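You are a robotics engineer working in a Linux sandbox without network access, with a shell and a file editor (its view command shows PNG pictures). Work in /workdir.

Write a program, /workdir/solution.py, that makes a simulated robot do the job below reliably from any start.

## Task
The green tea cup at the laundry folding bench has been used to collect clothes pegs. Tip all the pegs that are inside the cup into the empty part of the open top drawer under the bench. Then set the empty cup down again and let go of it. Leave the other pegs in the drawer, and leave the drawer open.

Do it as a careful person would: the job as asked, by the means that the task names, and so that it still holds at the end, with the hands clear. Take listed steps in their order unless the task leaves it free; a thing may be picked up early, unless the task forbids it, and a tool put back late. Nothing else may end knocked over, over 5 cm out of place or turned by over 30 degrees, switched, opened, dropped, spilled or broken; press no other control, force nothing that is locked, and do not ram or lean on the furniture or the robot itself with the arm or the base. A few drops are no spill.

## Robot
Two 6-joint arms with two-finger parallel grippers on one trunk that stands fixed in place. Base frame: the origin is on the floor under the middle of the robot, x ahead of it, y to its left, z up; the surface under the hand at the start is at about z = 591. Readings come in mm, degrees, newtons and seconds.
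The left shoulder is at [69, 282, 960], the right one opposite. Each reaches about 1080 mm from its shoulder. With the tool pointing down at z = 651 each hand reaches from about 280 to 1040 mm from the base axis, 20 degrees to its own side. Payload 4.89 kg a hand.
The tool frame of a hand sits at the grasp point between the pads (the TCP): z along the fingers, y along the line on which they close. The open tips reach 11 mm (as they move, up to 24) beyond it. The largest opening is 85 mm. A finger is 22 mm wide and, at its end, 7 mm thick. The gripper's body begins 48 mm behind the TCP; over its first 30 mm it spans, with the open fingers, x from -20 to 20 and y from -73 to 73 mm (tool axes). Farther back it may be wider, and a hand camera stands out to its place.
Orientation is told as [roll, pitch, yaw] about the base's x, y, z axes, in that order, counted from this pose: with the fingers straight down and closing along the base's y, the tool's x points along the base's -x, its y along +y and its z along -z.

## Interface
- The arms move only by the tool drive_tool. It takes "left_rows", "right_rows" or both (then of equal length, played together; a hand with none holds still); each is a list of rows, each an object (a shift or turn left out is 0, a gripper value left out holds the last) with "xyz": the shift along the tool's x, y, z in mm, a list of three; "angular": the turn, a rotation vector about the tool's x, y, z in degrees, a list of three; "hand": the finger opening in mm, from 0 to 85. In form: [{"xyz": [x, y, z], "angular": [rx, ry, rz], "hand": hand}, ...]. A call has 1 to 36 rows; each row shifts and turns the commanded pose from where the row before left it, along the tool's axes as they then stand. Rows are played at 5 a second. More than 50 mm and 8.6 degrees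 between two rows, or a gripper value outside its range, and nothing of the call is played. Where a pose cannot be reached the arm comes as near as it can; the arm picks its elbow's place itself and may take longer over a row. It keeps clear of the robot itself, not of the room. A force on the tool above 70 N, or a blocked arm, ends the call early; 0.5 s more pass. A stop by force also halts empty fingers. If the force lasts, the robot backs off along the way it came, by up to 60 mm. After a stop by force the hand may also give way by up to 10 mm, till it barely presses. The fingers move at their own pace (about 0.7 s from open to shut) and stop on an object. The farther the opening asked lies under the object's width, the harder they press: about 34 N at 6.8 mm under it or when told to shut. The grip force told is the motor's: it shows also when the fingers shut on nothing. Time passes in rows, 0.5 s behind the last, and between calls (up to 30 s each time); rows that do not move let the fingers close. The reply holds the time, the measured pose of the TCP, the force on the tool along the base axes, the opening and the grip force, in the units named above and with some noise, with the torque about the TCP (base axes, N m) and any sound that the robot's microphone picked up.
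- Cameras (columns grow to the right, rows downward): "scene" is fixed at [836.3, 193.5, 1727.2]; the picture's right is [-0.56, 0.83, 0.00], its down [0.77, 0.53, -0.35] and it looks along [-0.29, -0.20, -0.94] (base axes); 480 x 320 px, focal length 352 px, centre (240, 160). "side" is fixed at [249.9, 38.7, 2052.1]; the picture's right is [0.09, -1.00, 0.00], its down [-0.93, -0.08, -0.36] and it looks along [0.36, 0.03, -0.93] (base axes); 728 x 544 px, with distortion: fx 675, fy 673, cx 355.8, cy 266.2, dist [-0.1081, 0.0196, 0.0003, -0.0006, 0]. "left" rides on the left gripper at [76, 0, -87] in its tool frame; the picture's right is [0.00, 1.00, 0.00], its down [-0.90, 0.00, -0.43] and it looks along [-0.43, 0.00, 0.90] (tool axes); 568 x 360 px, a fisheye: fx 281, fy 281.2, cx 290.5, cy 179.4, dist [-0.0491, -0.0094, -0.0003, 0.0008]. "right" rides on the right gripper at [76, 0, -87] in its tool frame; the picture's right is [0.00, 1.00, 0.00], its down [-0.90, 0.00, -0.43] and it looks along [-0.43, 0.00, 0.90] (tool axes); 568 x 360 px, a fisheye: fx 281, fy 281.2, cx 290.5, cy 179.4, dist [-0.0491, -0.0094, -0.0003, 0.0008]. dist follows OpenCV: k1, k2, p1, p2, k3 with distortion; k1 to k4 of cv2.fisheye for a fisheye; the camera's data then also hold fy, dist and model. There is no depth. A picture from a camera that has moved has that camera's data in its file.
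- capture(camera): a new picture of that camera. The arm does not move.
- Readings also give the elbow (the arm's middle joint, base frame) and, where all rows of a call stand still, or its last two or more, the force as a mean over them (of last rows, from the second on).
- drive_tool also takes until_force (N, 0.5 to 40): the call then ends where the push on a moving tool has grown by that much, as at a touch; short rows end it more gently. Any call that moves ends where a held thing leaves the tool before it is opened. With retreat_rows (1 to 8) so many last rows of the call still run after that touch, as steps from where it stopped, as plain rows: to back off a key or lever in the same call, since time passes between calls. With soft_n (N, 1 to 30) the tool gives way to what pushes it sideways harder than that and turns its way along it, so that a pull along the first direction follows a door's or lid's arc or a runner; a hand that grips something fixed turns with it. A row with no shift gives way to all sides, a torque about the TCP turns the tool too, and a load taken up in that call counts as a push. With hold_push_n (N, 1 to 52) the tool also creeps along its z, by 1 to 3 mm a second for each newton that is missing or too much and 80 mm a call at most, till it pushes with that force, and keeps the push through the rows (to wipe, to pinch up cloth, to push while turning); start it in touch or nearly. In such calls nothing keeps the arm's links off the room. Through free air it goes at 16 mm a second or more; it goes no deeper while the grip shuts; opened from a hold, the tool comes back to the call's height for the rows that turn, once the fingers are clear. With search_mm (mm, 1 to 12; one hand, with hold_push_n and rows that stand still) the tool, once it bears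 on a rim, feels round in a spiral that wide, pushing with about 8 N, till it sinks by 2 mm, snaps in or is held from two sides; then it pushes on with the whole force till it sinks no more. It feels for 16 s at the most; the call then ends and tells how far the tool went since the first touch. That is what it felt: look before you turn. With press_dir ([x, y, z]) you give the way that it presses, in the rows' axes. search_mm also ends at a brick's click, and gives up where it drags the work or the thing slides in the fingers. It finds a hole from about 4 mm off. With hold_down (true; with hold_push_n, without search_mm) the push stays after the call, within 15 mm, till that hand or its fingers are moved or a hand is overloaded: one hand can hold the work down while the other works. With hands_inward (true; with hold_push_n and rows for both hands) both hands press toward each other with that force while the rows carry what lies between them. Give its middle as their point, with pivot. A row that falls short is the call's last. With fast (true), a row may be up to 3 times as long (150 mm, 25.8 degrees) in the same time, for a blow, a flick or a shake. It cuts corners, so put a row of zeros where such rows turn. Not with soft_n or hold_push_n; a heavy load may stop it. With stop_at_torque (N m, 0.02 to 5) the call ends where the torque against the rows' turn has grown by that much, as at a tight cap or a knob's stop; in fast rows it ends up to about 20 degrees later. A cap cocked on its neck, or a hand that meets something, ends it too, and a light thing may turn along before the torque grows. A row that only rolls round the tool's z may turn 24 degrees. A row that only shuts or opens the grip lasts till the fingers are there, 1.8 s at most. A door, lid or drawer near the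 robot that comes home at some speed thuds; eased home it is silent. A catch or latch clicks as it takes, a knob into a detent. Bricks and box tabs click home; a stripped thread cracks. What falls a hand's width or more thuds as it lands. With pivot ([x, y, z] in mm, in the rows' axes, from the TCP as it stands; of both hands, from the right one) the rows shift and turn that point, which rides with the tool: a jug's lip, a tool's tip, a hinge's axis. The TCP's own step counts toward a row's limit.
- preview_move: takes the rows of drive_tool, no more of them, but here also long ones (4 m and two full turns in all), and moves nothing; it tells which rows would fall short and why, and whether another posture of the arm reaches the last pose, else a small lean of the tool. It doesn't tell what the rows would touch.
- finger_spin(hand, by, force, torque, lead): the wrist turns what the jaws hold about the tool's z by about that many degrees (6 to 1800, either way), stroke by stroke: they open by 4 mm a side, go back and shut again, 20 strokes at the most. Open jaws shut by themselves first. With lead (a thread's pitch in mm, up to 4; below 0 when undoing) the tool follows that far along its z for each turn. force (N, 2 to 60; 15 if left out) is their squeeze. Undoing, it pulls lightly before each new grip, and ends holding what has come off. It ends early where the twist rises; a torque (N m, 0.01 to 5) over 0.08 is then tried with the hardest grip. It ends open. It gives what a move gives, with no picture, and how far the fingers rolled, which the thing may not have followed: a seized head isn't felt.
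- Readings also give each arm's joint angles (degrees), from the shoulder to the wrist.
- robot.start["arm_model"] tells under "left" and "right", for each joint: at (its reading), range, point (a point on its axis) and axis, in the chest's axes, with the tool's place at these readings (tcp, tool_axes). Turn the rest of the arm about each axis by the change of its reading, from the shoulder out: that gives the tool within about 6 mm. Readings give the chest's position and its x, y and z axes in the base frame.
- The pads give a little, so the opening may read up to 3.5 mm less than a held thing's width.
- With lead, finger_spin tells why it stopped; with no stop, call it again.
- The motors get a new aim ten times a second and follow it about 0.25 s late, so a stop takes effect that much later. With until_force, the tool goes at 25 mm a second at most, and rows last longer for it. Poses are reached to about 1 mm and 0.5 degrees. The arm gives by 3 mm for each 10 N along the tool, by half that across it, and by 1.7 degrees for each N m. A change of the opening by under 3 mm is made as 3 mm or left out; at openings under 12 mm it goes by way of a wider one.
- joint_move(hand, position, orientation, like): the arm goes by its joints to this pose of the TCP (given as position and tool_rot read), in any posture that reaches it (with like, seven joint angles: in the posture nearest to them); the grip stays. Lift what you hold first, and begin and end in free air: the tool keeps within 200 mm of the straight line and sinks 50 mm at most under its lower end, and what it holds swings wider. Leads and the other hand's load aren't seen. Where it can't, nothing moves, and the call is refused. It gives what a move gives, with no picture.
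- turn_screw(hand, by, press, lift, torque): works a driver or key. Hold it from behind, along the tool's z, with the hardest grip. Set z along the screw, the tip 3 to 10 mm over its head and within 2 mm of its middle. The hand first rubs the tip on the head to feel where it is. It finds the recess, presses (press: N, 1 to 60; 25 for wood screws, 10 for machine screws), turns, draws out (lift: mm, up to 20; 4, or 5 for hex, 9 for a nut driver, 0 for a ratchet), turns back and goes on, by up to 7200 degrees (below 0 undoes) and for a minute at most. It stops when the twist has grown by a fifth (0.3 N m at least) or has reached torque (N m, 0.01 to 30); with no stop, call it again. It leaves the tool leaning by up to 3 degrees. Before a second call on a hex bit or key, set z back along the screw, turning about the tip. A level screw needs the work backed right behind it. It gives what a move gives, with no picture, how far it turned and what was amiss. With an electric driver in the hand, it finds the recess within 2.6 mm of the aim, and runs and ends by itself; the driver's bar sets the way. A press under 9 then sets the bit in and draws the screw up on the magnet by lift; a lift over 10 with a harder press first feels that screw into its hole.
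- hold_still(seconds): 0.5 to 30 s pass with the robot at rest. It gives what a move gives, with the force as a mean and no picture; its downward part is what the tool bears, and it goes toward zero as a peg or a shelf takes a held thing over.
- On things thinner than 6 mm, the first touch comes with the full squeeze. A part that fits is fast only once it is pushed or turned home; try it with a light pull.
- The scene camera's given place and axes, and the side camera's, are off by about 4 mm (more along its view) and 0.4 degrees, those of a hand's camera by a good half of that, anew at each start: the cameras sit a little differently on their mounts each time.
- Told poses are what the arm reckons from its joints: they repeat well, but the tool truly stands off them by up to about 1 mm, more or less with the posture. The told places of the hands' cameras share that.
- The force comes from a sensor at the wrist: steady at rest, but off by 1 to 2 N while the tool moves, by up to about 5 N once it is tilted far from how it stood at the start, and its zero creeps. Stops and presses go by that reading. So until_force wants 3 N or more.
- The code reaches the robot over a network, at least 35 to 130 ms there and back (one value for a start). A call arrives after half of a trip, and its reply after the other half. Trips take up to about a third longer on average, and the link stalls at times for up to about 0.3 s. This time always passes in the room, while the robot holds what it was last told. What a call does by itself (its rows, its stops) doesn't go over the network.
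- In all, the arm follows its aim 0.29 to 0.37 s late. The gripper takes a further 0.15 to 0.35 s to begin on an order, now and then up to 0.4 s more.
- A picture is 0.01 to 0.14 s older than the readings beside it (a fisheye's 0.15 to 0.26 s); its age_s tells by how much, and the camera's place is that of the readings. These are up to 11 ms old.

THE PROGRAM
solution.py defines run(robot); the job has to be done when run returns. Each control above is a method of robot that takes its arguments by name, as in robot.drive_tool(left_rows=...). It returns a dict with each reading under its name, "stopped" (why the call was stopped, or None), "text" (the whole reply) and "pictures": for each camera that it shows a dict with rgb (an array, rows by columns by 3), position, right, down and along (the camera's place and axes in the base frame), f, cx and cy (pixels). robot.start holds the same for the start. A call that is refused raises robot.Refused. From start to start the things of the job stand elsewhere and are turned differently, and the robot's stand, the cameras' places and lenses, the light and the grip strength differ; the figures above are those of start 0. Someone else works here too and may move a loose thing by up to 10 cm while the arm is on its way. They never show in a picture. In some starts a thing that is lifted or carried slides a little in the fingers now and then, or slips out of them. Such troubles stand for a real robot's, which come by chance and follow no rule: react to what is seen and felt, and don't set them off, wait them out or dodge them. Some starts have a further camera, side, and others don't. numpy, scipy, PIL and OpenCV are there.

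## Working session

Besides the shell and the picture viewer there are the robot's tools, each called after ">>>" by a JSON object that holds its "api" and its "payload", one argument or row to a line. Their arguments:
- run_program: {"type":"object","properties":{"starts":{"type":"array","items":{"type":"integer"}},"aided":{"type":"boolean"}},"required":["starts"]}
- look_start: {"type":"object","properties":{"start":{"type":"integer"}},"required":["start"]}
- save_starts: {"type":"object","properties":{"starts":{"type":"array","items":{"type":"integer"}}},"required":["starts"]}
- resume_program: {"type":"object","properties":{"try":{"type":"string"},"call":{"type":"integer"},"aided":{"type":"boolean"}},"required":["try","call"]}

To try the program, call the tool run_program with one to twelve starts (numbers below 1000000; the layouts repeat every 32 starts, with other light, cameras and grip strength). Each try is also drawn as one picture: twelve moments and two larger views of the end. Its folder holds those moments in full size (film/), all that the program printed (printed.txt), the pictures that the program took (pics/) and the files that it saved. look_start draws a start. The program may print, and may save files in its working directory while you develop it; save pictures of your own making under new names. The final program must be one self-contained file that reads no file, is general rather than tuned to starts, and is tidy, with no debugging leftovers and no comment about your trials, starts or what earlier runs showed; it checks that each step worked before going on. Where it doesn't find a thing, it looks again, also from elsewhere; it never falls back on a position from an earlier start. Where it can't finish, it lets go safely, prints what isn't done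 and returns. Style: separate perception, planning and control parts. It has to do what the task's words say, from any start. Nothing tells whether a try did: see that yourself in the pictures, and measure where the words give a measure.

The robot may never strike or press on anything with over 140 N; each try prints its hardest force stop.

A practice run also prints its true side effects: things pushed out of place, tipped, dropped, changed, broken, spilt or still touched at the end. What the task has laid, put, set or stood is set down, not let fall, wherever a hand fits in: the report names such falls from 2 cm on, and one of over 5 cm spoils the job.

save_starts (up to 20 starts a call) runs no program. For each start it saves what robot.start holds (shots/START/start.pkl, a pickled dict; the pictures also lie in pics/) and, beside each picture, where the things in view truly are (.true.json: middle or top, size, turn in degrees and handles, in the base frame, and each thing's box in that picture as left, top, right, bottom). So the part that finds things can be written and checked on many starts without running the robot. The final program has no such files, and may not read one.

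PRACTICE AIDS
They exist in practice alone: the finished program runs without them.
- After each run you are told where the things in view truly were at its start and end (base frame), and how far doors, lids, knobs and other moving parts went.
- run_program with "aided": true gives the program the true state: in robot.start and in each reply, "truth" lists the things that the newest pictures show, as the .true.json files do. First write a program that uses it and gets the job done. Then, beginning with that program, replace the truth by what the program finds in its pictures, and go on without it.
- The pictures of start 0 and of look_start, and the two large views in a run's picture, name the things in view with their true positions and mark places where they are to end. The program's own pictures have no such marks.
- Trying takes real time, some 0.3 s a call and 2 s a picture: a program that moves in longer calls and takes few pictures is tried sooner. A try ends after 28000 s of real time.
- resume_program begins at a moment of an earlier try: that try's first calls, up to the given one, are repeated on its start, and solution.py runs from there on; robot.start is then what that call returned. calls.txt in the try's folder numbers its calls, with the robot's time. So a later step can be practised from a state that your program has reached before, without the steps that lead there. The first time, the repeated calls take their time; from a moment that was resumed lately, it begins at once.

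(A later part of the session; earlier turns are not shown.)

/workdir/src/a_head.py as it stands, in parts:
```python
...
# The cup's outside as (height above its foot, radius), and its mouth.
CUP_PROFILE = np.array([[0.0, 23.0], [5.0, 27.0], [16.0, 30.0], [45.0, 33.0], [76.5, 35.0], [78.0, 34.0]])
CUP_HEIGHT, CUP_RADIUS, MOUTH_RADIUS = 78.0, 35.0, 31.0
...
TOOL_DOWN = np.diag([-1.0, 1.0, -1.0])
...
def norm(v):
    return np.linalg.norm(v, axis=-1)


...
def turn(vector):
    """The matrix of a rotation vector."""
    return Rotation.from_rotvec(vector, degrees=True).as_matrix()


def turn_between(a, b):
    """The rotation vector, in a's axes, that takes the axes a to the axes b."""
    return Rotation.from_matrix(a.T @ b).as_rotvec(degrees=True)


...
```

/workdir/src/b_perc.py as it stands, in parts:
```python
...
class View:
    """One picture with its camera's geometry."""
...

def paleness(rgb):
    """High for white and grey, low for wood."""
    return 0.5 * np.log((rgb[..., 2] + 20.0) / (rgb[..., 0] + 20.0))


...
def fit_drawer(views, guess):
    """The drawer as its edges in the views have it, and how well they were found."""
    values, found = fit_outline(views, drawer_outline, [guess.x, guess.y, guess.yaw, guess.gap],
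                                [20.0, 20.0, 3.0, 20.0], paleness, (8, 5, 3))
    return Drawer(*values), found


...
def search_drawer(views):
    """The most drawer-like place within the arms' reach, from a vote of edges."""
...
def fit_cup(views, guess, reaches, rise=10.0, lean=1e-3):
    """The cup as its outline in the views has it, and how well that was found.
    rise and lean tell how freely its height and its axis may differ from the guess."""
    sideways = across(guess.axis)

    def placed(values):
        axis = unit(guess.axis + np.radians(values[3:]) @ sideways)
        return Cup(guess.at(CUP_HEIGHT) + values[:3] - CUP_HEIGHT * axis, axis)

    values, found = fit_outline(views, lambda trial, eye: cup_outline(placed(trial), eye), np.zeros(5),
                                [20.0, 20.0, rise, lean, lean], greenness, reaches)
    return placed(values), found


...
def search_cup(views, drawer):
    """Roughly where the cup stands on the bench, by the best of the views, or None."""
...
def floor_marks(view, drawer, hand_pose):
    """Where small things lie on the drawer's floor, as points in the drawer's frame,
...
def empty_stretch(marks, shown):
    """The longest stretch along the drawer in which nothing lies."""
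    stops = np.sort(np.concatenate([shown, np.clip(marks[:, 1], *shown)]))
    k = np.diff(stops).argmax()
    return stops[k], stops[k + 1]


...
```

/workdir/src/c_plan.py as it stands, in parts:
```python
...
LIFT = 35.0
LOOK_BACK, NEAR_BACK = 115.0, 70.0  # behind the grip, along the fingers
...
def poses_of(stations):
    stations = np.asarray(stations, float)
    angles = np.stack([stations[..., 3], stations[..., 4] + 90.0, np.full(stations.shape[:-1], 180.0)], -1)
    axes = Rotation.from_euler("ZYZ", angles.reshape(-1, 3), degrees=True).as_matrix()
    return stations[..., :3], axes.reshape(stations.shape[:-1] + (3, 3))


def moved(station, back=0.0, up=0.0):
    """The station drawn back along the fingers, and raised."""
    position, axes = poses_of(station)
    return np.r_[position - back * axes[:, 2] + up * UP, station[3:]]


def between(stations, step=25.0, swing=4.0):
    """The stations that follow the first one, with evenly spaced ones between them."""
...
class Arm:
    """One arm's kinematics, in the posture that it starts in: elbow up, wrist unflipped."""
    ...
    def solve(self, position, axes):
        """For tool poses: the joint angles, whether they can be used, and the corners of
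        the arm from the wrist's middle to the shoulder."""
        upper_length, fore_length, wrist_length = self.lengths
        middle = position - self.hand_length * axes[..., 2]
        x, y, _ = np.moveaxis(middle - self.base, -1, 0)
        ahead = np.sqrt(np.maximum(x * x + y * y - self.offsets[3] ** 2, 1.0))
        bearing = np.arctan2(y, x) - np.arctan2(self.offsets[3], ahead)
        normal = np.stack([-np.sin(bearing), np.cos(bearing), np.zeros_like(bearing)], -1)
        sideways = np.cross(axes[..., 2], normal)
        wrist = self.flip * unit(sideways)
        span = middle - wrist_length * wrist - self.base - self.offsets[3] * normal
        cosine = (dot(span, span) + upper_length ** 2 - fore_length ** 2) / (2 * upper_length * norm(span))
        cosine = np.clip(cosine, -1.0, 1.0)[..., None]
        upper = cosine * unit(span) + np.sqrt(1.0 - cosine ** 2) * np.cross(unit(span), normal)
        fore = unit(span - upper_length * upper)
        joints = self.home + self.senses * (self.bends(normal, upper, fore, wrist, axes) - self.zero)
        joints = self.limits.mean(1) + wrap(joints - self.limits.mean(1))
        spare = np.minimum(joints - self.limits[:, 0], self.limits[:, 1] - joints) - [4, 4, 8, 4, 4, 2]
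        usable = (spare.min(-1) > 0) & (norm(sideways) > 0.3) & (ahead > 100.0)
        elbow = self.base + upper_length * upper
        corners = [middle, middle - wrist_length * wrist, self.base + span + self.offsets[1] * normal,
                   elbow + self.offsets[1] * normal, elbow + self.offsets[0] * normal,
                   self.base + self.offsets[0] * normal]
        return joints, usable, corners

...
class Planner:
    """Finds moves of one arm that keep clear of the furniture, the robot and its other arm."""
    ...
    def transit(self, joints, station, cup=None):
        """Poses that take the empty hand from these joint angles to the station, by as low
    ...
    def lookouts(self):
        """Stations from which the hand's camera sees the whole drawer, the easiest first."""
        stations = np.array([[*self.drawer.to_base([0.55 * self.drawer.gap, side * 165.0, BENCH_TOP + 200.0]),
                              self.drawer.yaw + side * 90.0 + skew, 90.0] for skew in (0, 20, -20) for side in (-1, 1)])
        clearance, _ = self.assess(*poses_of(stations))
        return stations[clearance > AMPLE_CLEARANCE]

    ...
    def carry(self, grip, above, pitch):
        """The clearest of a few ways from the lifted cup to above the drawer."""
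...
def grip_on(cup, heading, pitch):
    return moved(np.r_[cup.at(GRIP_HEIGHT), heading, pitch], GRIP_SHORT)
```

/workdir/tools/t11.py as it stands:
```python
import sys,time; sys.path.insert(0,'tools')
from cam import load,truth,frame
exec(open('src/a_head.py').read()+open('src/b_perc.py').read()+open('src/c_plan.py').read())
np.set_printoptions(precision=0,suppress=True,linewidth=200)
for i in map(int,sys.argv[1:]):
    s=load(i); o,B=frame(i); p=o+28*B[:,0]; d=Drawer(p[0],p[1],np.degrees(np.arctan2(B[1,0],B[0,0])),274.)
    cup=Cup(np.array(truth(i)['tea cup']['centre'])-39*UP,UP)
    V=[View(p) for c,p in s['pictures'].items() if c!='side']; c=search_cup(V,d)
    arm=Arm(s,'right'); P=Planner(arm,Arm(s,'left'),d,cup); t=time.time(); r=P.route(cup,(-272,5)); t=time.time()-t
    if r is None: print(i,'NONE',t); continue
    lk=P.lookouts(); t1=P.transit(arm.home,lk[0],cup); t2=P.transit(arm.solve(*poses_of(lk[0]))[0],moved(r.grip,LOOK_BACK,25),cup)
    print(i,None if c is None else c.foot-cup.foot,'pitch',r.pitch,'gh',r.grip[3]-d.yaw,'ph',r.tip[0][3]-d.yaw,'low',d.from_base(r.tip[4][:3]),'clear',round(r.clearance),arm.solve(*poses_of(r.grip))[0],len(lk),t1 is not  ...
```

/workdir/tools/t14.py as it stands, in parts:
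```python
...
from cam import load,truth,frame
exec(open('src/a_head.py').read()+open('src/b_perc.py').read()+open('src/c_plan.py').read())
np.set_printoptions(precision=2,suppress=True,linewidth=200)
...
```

View /workdir/v/a.png

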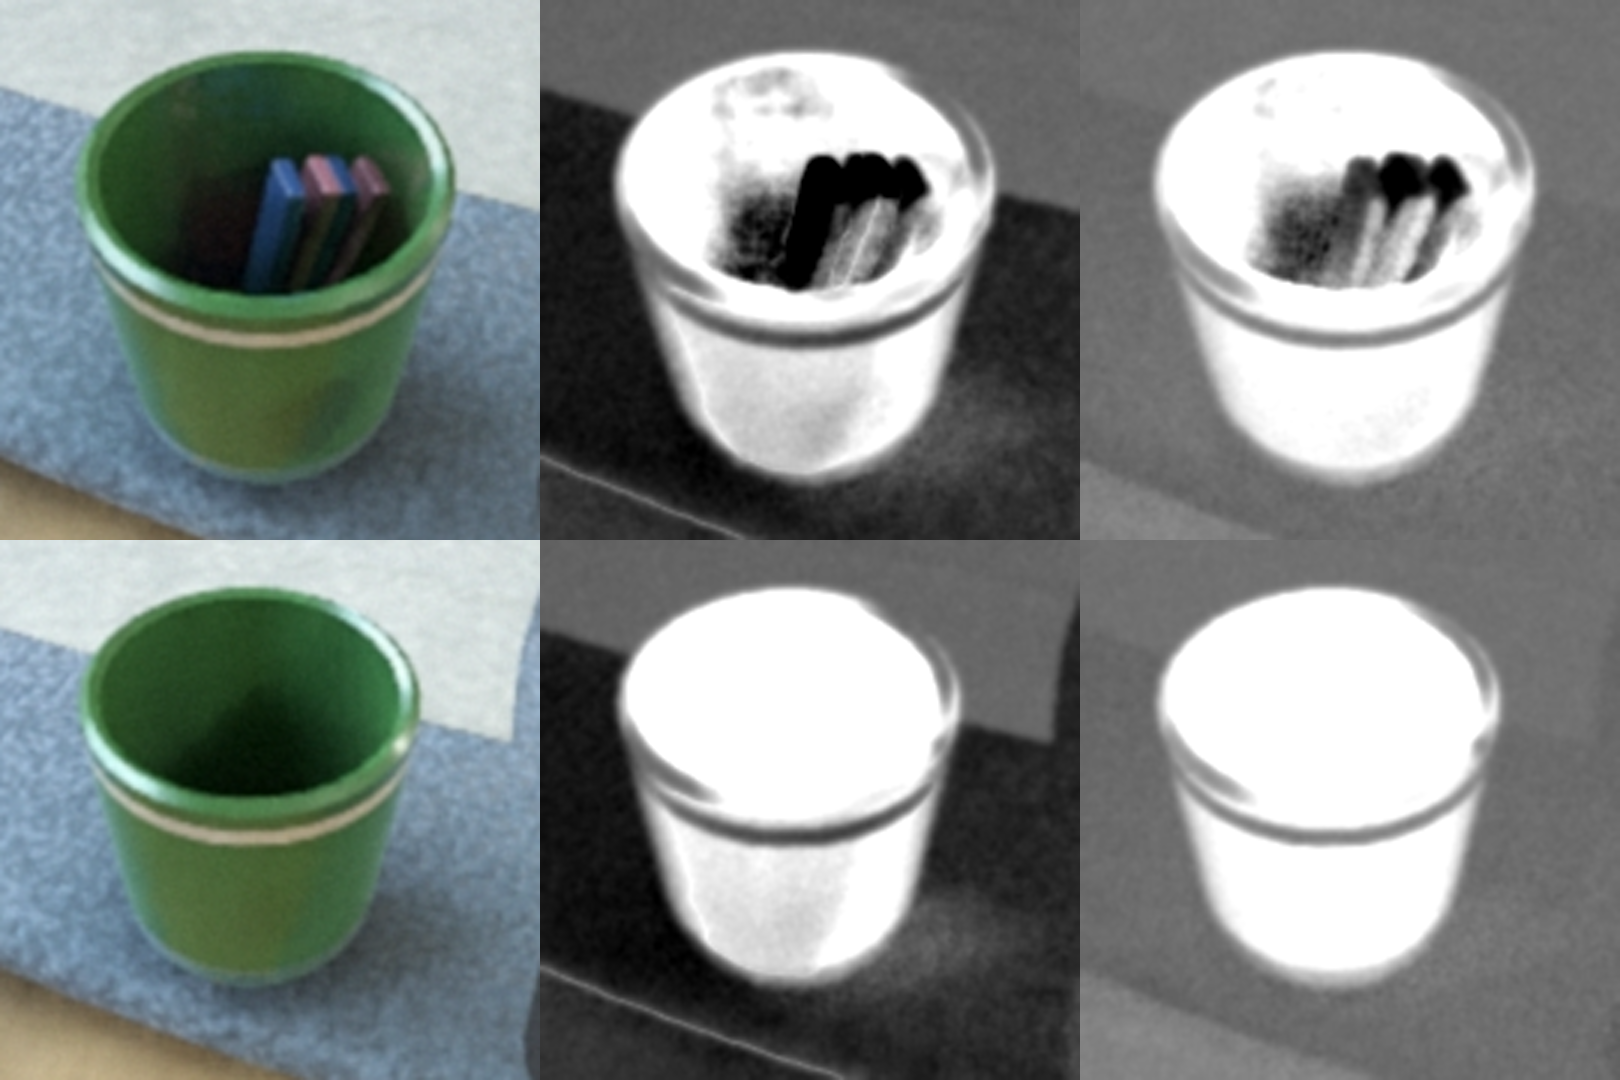

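```bash
cd /workdir && python3 - <<'EOF'
s=open('src/b_perc.py').read()
s=s.replace('''def paleness(rgb):''','''def green_beyond(rgb):
    """For lines of colours: the most green that is still to come along each line. So the
    cup's gold band and the gleam on its rim don't pass for its outline."""
    green = (rgb[..., 1] - 0.5 * (rgb[..., 0] + rgb[..., 2])) / (rgb[..., 1] + 30.0)
    return np.maximum.accumulate(np.minimum(green, 0.25)[:, ::-1], axis=1)[:, ::-1]


def paleness(rgb):''')
s=s.replace("[20.0, 20.0, rise, lean, lean], greenness, reaches)","[20.0, 20.0, rise, lean, lean], green_beyond, reaches)")
open('src/b_perc.py','w').write(s)
s=open('src/c_plan.py').read()
s=s.replace('''        spare = np.minimum(joints - self.limits[:, 0], self.limits[:, 1] - joints) - [4, 4, 8, 4, 4, 2]
''','''        spare = np.minimum(joints - self.limits[:, 0] - [4, 4, 8, 4, 4, 2], self.limits[:, 1] - joints - 3.0)
''')
open('src/c_plan.py','w').write(s)
s=open('src/a_head.py').read()
s=s.replace("[[0.0, 23.0], [5.0, 27.0], [16.0, 30.0], [45.0, 33.0], [76.5, 35.0], [78.0, 34.0]]","[[0.0, 22.0], [5.0, 26.5], [16.0, 29.0], [45.0, 31.5], [76.0, 34.0], [78.0, 33.0]]")
open('src/a_head.py','w').write(s)
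EOF
OMP_NUM_THREADS=1 python3 tools/t14.py; OMP_NUM_THREADS=1 python3 tools/t11.py 25 6 17 28
```

```text
{'name': 'tea cup', 'centre': [921.0, -24.0, 911.0], 'size': [68.0, 65.0, 78.0], 'yaw': 62.0, 'tilt': 0, 'foot_top_z': [872.0, 950.0]}
['01'] [-1.92 -0.21  3.76] [-1.92 -0.21  3.76] [ 0. -0.  1.] [0.68]
['02'] [-4.59  1.36  4.6 ] [-4.59  1.36  4.6 ] [0. 0. 1.] [0.77]
['01', '02'] [-0.88 -0.49  2.2 ] [-0.88 -0.49  2.2 ] [ 0. -0.  1.] [0.58 0.75]
['03'] [-2.56  1.61  3.92] [-2.56  1.61  3.92] [ 0. -0.  1.] [0.77]
['01', '02', '03'] [-2.57  1.45  3.76] [-2.57  1.45  3.76] [ 0. -0.  1.] [0.63 0.65 0.8 ]
['19'] [-2.88  2.37  4.65] [-2.88  2.37  4.65] [0. 0. 1.] [0.72]
['05'] [-2.92  1.75  4.41] [-2.11  1.79  4.4 ] [0.02 0.   1.  ] [0.72]
['07'] [ 0.91 -1.08  3.08] [ 0.57 -1.36  1.35] [ 0.7  -0.71 -0.04] [0.87]
['17'] [-2.82  2.45  4.58] [-2.23  2.5   4.58] [0.02 0.   1.  ] [0.67]
[ 0.3  7.1 -0.3  2.3] [0.74 0.36 0.36]
[ 2.4 -7.8 -0.2  1.1] [0.49]
[ 2.3 -7.8 -0.2  1.1] [0.49]
[ 1.5  6.1 -0.2  1.6] [0.8  0.45 0.36 0.25]
(np.float64(-272.0), np.float64(270.0)) (np.float64(-272.0), np.float64(12.0)) 2782
(np.float64(-272.0), np.float64(270.0)) (np.float64(-126.0), np.float64(16.0)) 2976
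25 [ 2. -4. -7.] pitch 32.0 gh -96.0 ph -90.0 low [181. -69. 676.] clear 20 [ -15.   25.  119.  158.  147. -106.] 6 True True 2.2
6 [11. -2. -7.] pitch 32.0 gh -94.0 ph -90.0 low [137. -69. 676.] clear 25 [ -14.   38.   95.  148.  147. -108.] 3 True True 2.1
17 [ -3. -10.  -7.] pitch 32.0 gh -94.0 ph -90.0 low [137. -69. 676.] clear 25 [ -13.   28.  114.  156.  147. -107.] 3 True True 2.2
28 [-5.  9. -7.] pitch 28.0 gh -41.0 ph -80.0 low [135. -69. 676.] clear 17 [  24.   83.   16.  160.  107. -170.] 6 True True 1.9
```

View /workdir/v/a.png

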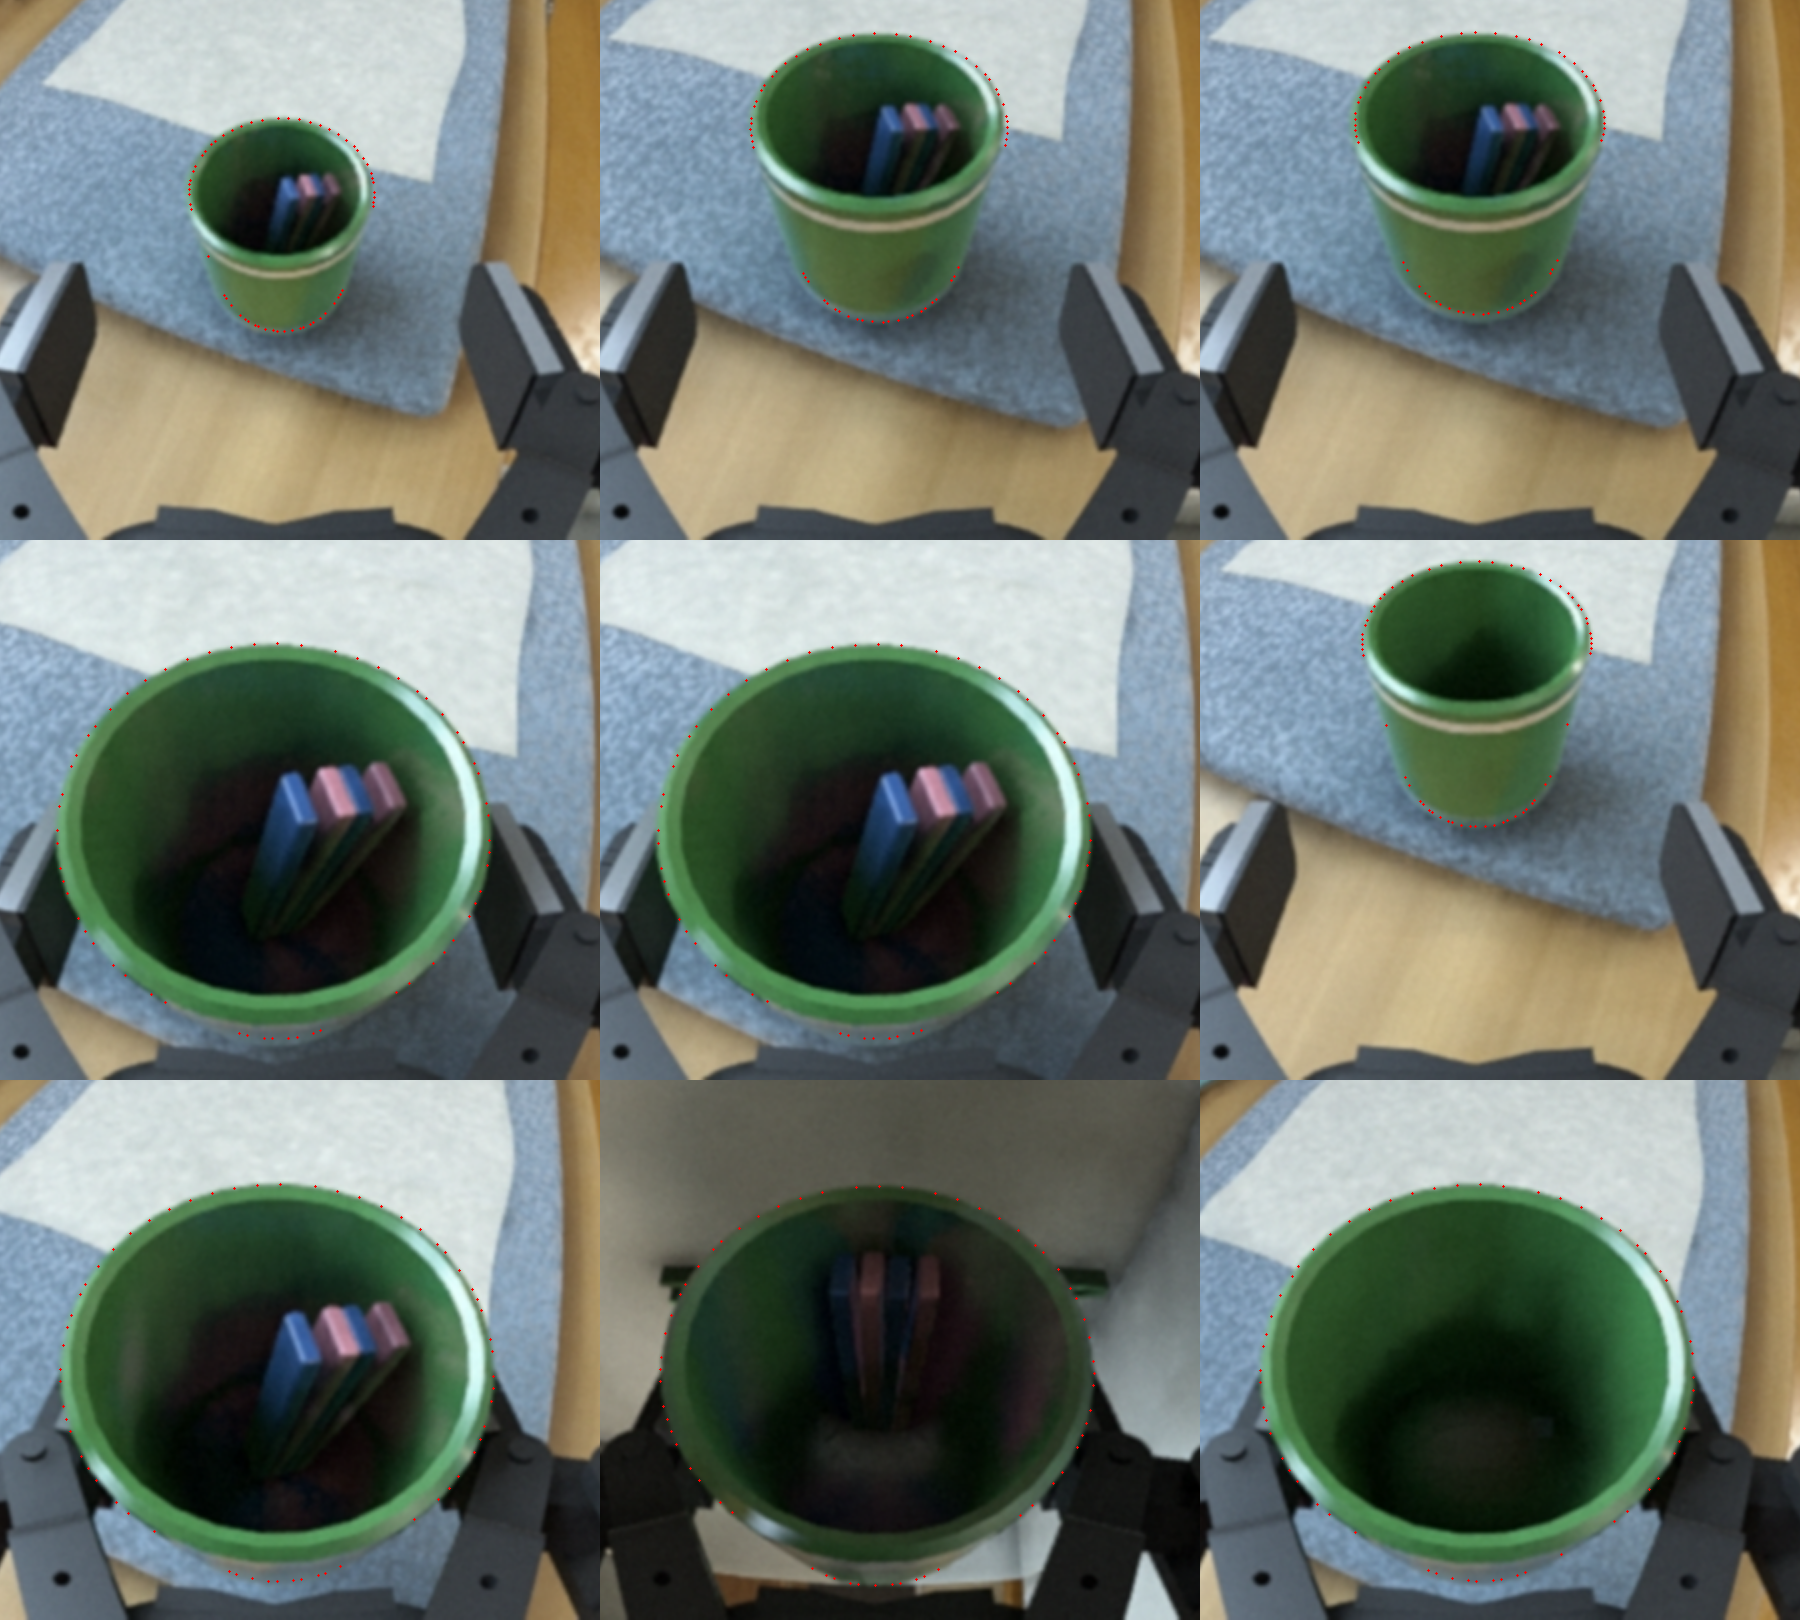

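```bash
cd /workdir && cat > src/d_ctrl.py <<'EOF'
# ---------------------------------------------------------------- control

OPEN = 85.0
MOST_ROWS = 36
REST = {"xyz": [0.0, 0.0, 0.0]}


class Unfinished(Exception):
    """The job can't go on; the text tells why."""


class CupLost(Exception):
    """The cup has left the fingers."""


class Hand:
    """Drives one arm and keeps its latest readings."""

    def __init__(self, robot, side):
        self.robot, self.side, self.readings = robot, side, robot.start
        self.arm = Arm(robot.start, side)
        self.gripping = False

    def read(self, name):
        return np.array(self.readings[f"{self.side}_{name}"], float)

    @property
    def pose(self):
        axes = Rotation.from_euler("xyz", self.read("tool_rot"), degrees=True).as_matrix() @ TOOL_DOWN
        return self.read("position"), axes

    @property
    def joints(self):
        return self.read("joint angles")[Arm.JOINTS]

    @property
    def holds_cup(self):
        return self.gripping and 1.5 * CUP_RADIUS < self.read("opening") < 2.2 * CUP_RADIUS

    def look(self, camera=None):
        camera = camera or self.side
        return View(self.robot.capture(camera=camera)["pictures"][camera])

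    def drive(self, rows, **options):
        self.readings = self.robot.drive_tool(**{f"{self.side}_rows": rows}, **options)
        return self.readings["stopped"]

    def play(self, poses, step, **options):
        """Moves through the poses, by at most step mm a row. Gives why it stopped, or None."""
        position, axes = self.pose
        rows = []
        for goal, goal_axes in poses:
            shift, twist = goal - position, turn_between(axes, goal_axes)
            count = int(max(norm(shift) / step, norm(twist) / 7.0)) + 1
            for _ in range(count):
                rows.append({"xyz": (shift @ axes / count).tolist(), "angular": (twist / count).tolist()})
                axes = axes @ turn(twist / count)
            position = goal
        rows += [REST, REST]
        for first in range(0, len(rows), MOST_ROWS):
            stopped = self.drive(rows[first:first + MOST_ROWS], **options)
            if self.gripping and (not self.holds_cup or "left" in (stopped or "").replace("left hand", "")):
                raise CupLost
            if stopped:
                return stopped
        return None

    def follow(self, poses, step=40.0):
        """Moves through free air, and makes sure that it has arrived."""
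        poses = list(poses)
        stopped = self.play(poses, step)
        if stopped:
            raise Unfinished(f"the arm was {stopped}")
        (position, axes), (goal, goal_axes) = self.pose, poses[-1]
        if norm(goal - position) > 8.0 or norm(turn_between(axes, goal_axes)) > 3.0:
            raise Unfinished("the arm fell short of a pose")

    def travel(self, stations, step=25.0, swing=4.0):
        """Moves from the first of the stations, at which it stands, through the others."""
        self.follow(zip(*poses_of(between(stations, step, swing))))

    def feel_toward(self, station):
        """Creeps toward the station, and tells whether it touched something on the way."""
        return self.play([poses_of(station)], 3.0, until_force=4.0) is not None

    def close(self):
        self.drive([{"hand": 0.0}])
        self.gripping = True

    def open(self):
        self.gripping = False
        self.drive([{"hand": OPEN}])
        if self.read("opening") < OPEN - 5.0:
            raise Unfinished("the fingers don't open")


EOF
cat > src/e_job.py <<'EOF'
# ---------------------------------------------------------------- the job

class Job:
    def __init__(self, robot):
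        self.robot = robot
        self.hands = [Hand(robot, side) for side in ("right", "left")]
        self.hand = self.hands[0]

    def planner(self):
        other = next(hand for hand in self.hands if hand is not self.hand)
        return Planner(self.hand.arm, other.arm, self.drawer, self.cup)

    def go(self, station):
        poses = self.planner().transit(self.hand.joints, station, self.cup)
        if poses is None:
            raise Unfinished("no clear way")
        self.hand.follow(poses)

    def run(self):
        views = [View(picture) for picture in self.robot.start["pictures"].values()]
        self.drawer, found = fit_drawer(views, search_drawer(views))
        self.cup = search_cup(views, self.drawer)
        print("start", self.drawer, found, self.cup)
        hand = self.hand
        lookout = self.planner().lookouts()[0]
        self.go(lookout)
        view = hand.look()
        self.drawer, found = fit_drawer(views + [view], self.drawer)
        marks, shown = floor_marks(view, self.drawer, hand.pose)
        stretch = empty_stretch(marks, shown)
        print("lookout", self.drawer, found, stretch)
        route = self.planner().route(self.cup, stretch)
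        for _ in range(4):
            self.go(moved(route.grip, LOOK_BACK, 25.0))
            view = hand.look()
            cup = search_cup([view], self.drawer)
            print("search", cup)
            cup, found = fit_cup([view], cup, (16, 10, 6, 3))
            shift = norm(cup.foot - self.cup.foot)
            print("look", cup, found, shift)
            self.cup = cup
            route = self.planner().route(self.cup, stretch)
            if shift < 30:
                break
        self.go(moved(route.grip, NEAR_BACK))
        near = hand.look()
        self.cup, found = fit_cup([view, near], self.cup, (10, 6, 3))
        print("near", self.cup, found)
        if found[1] < 0.4:
            hand.look("scene")
            raise Unfinished("moved")
        grip = grip_on(self.cup, *route.grip[3:])
        hand.travel([moved(grip, NEAR_BACK), grip], 12.0)
        print("at", fit_cup([hand.look()], self.cup, (20, 10, 6, 3)))
        hand.close()
        lifted = moved(grip, up=LIFT)
        try:
            hand.travel([grip, lifted], 10.0)
            hand.look()
            hand.travel([lifted] + route.carry[1:])
            hand.look()
            hand.travel(route.tip[:3])
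            hand.travel(route.tip[2:], 12.0, 2.0)
            hand.look()
            hand.travel([route.tip[-1], *route.tip[1::-1]])
            hand.look()
            hand.travel(route.carry[:0:-1] + [lifted])
            hand.look()
            print("touch", hand.feel_toward(moved(grip, up=-15.0)), hand.pose[0] - grip[:3])
        except CupLost:
            print("LOST")
            hand.look()
            hand.look("scene")
            self.robot.hold_still(seconds=2)
            hand.look()
            return
        hand.open()
        hand.travel([grip, moved(grip, NEAR_BACK), moved(grip, LOOK_BACK, 25.0)], 15.0)
        print("released", fit_cup([hand.look()], self.cup, (10, 6, 3), lean=10.0))
        self.go(lookout)
        hand.look()


def run(robot):
    try:
        Job(robot).run()
    except Unfinished as reason:
        print("Not done:", reason)
EOF
cat > tools/devwrap.py <<'EOF'


import pickle as _pickle
_run = run
class _Log:
    def __init__(s, r):
        s._r, s.start, s.Refused, s.n, s.last = r, r.start, r.Refused, 0, r.start
        _pickle.dump(r.start, open('start.pkl', 'wb'))
    def __getattr__(s, name):
        f = getattr(s._r, name)
        def call(**k):
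            t = f(**k); s.n += 1
            if name == 'capture':
                _pickle.dump({'cam': k['camera'], 'reply': t, 'readings': {a: b for a, b in s.last.items() if a not in ('pictures',)}}, open(f'{s.n:03d}_{k["camera"]}.pkl', 'wb'))
                print(f'  [{s.n}] capture', k['camera'], [(x['name'], x['centre'], x.get('tilt')) for x in t.get('truth', []) if x['name'] in ('tea cup',)])
            elif 'time' in t:
                s.last = t; sd = 'left' if 'left_rows' in k else 'right'
                print(f'  [{s.n}] {name} t={t["time"]}', len(k.get(sd + '_rows', [])), sd, t[sd + '_position'], 'F', t[sd + '_contact_force'], 'open', t[sd + '_opening'], t[sd + '_grip_force'], t['stopped'] or '', [l for l in t['text'].split('\n') if 'sound' in l.lower() or 'hear' in l.lower()] or '')
            return t
        return call
def run(robot):
    np.set_printoptions(precision=1, suppress=True, linewidth=200)
    _run(_Log(robot))
EOF
cat > tools/build.sh <<'EOF'
#!/bin/bash
cd /workdir
cat src/a_head.py src/b_perc.py src/c_plan.py src/d_ctrl.py src/e_job.py > solution.py
[ "$1" = dev ] && cat tools/devwrap.py >> solution.py
python3 -m py_compile solution.py && wc -l solution.py
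EOF
chmod +x tools/build.sh; tools/build.sh dev
```

```text
911 solution.py
```

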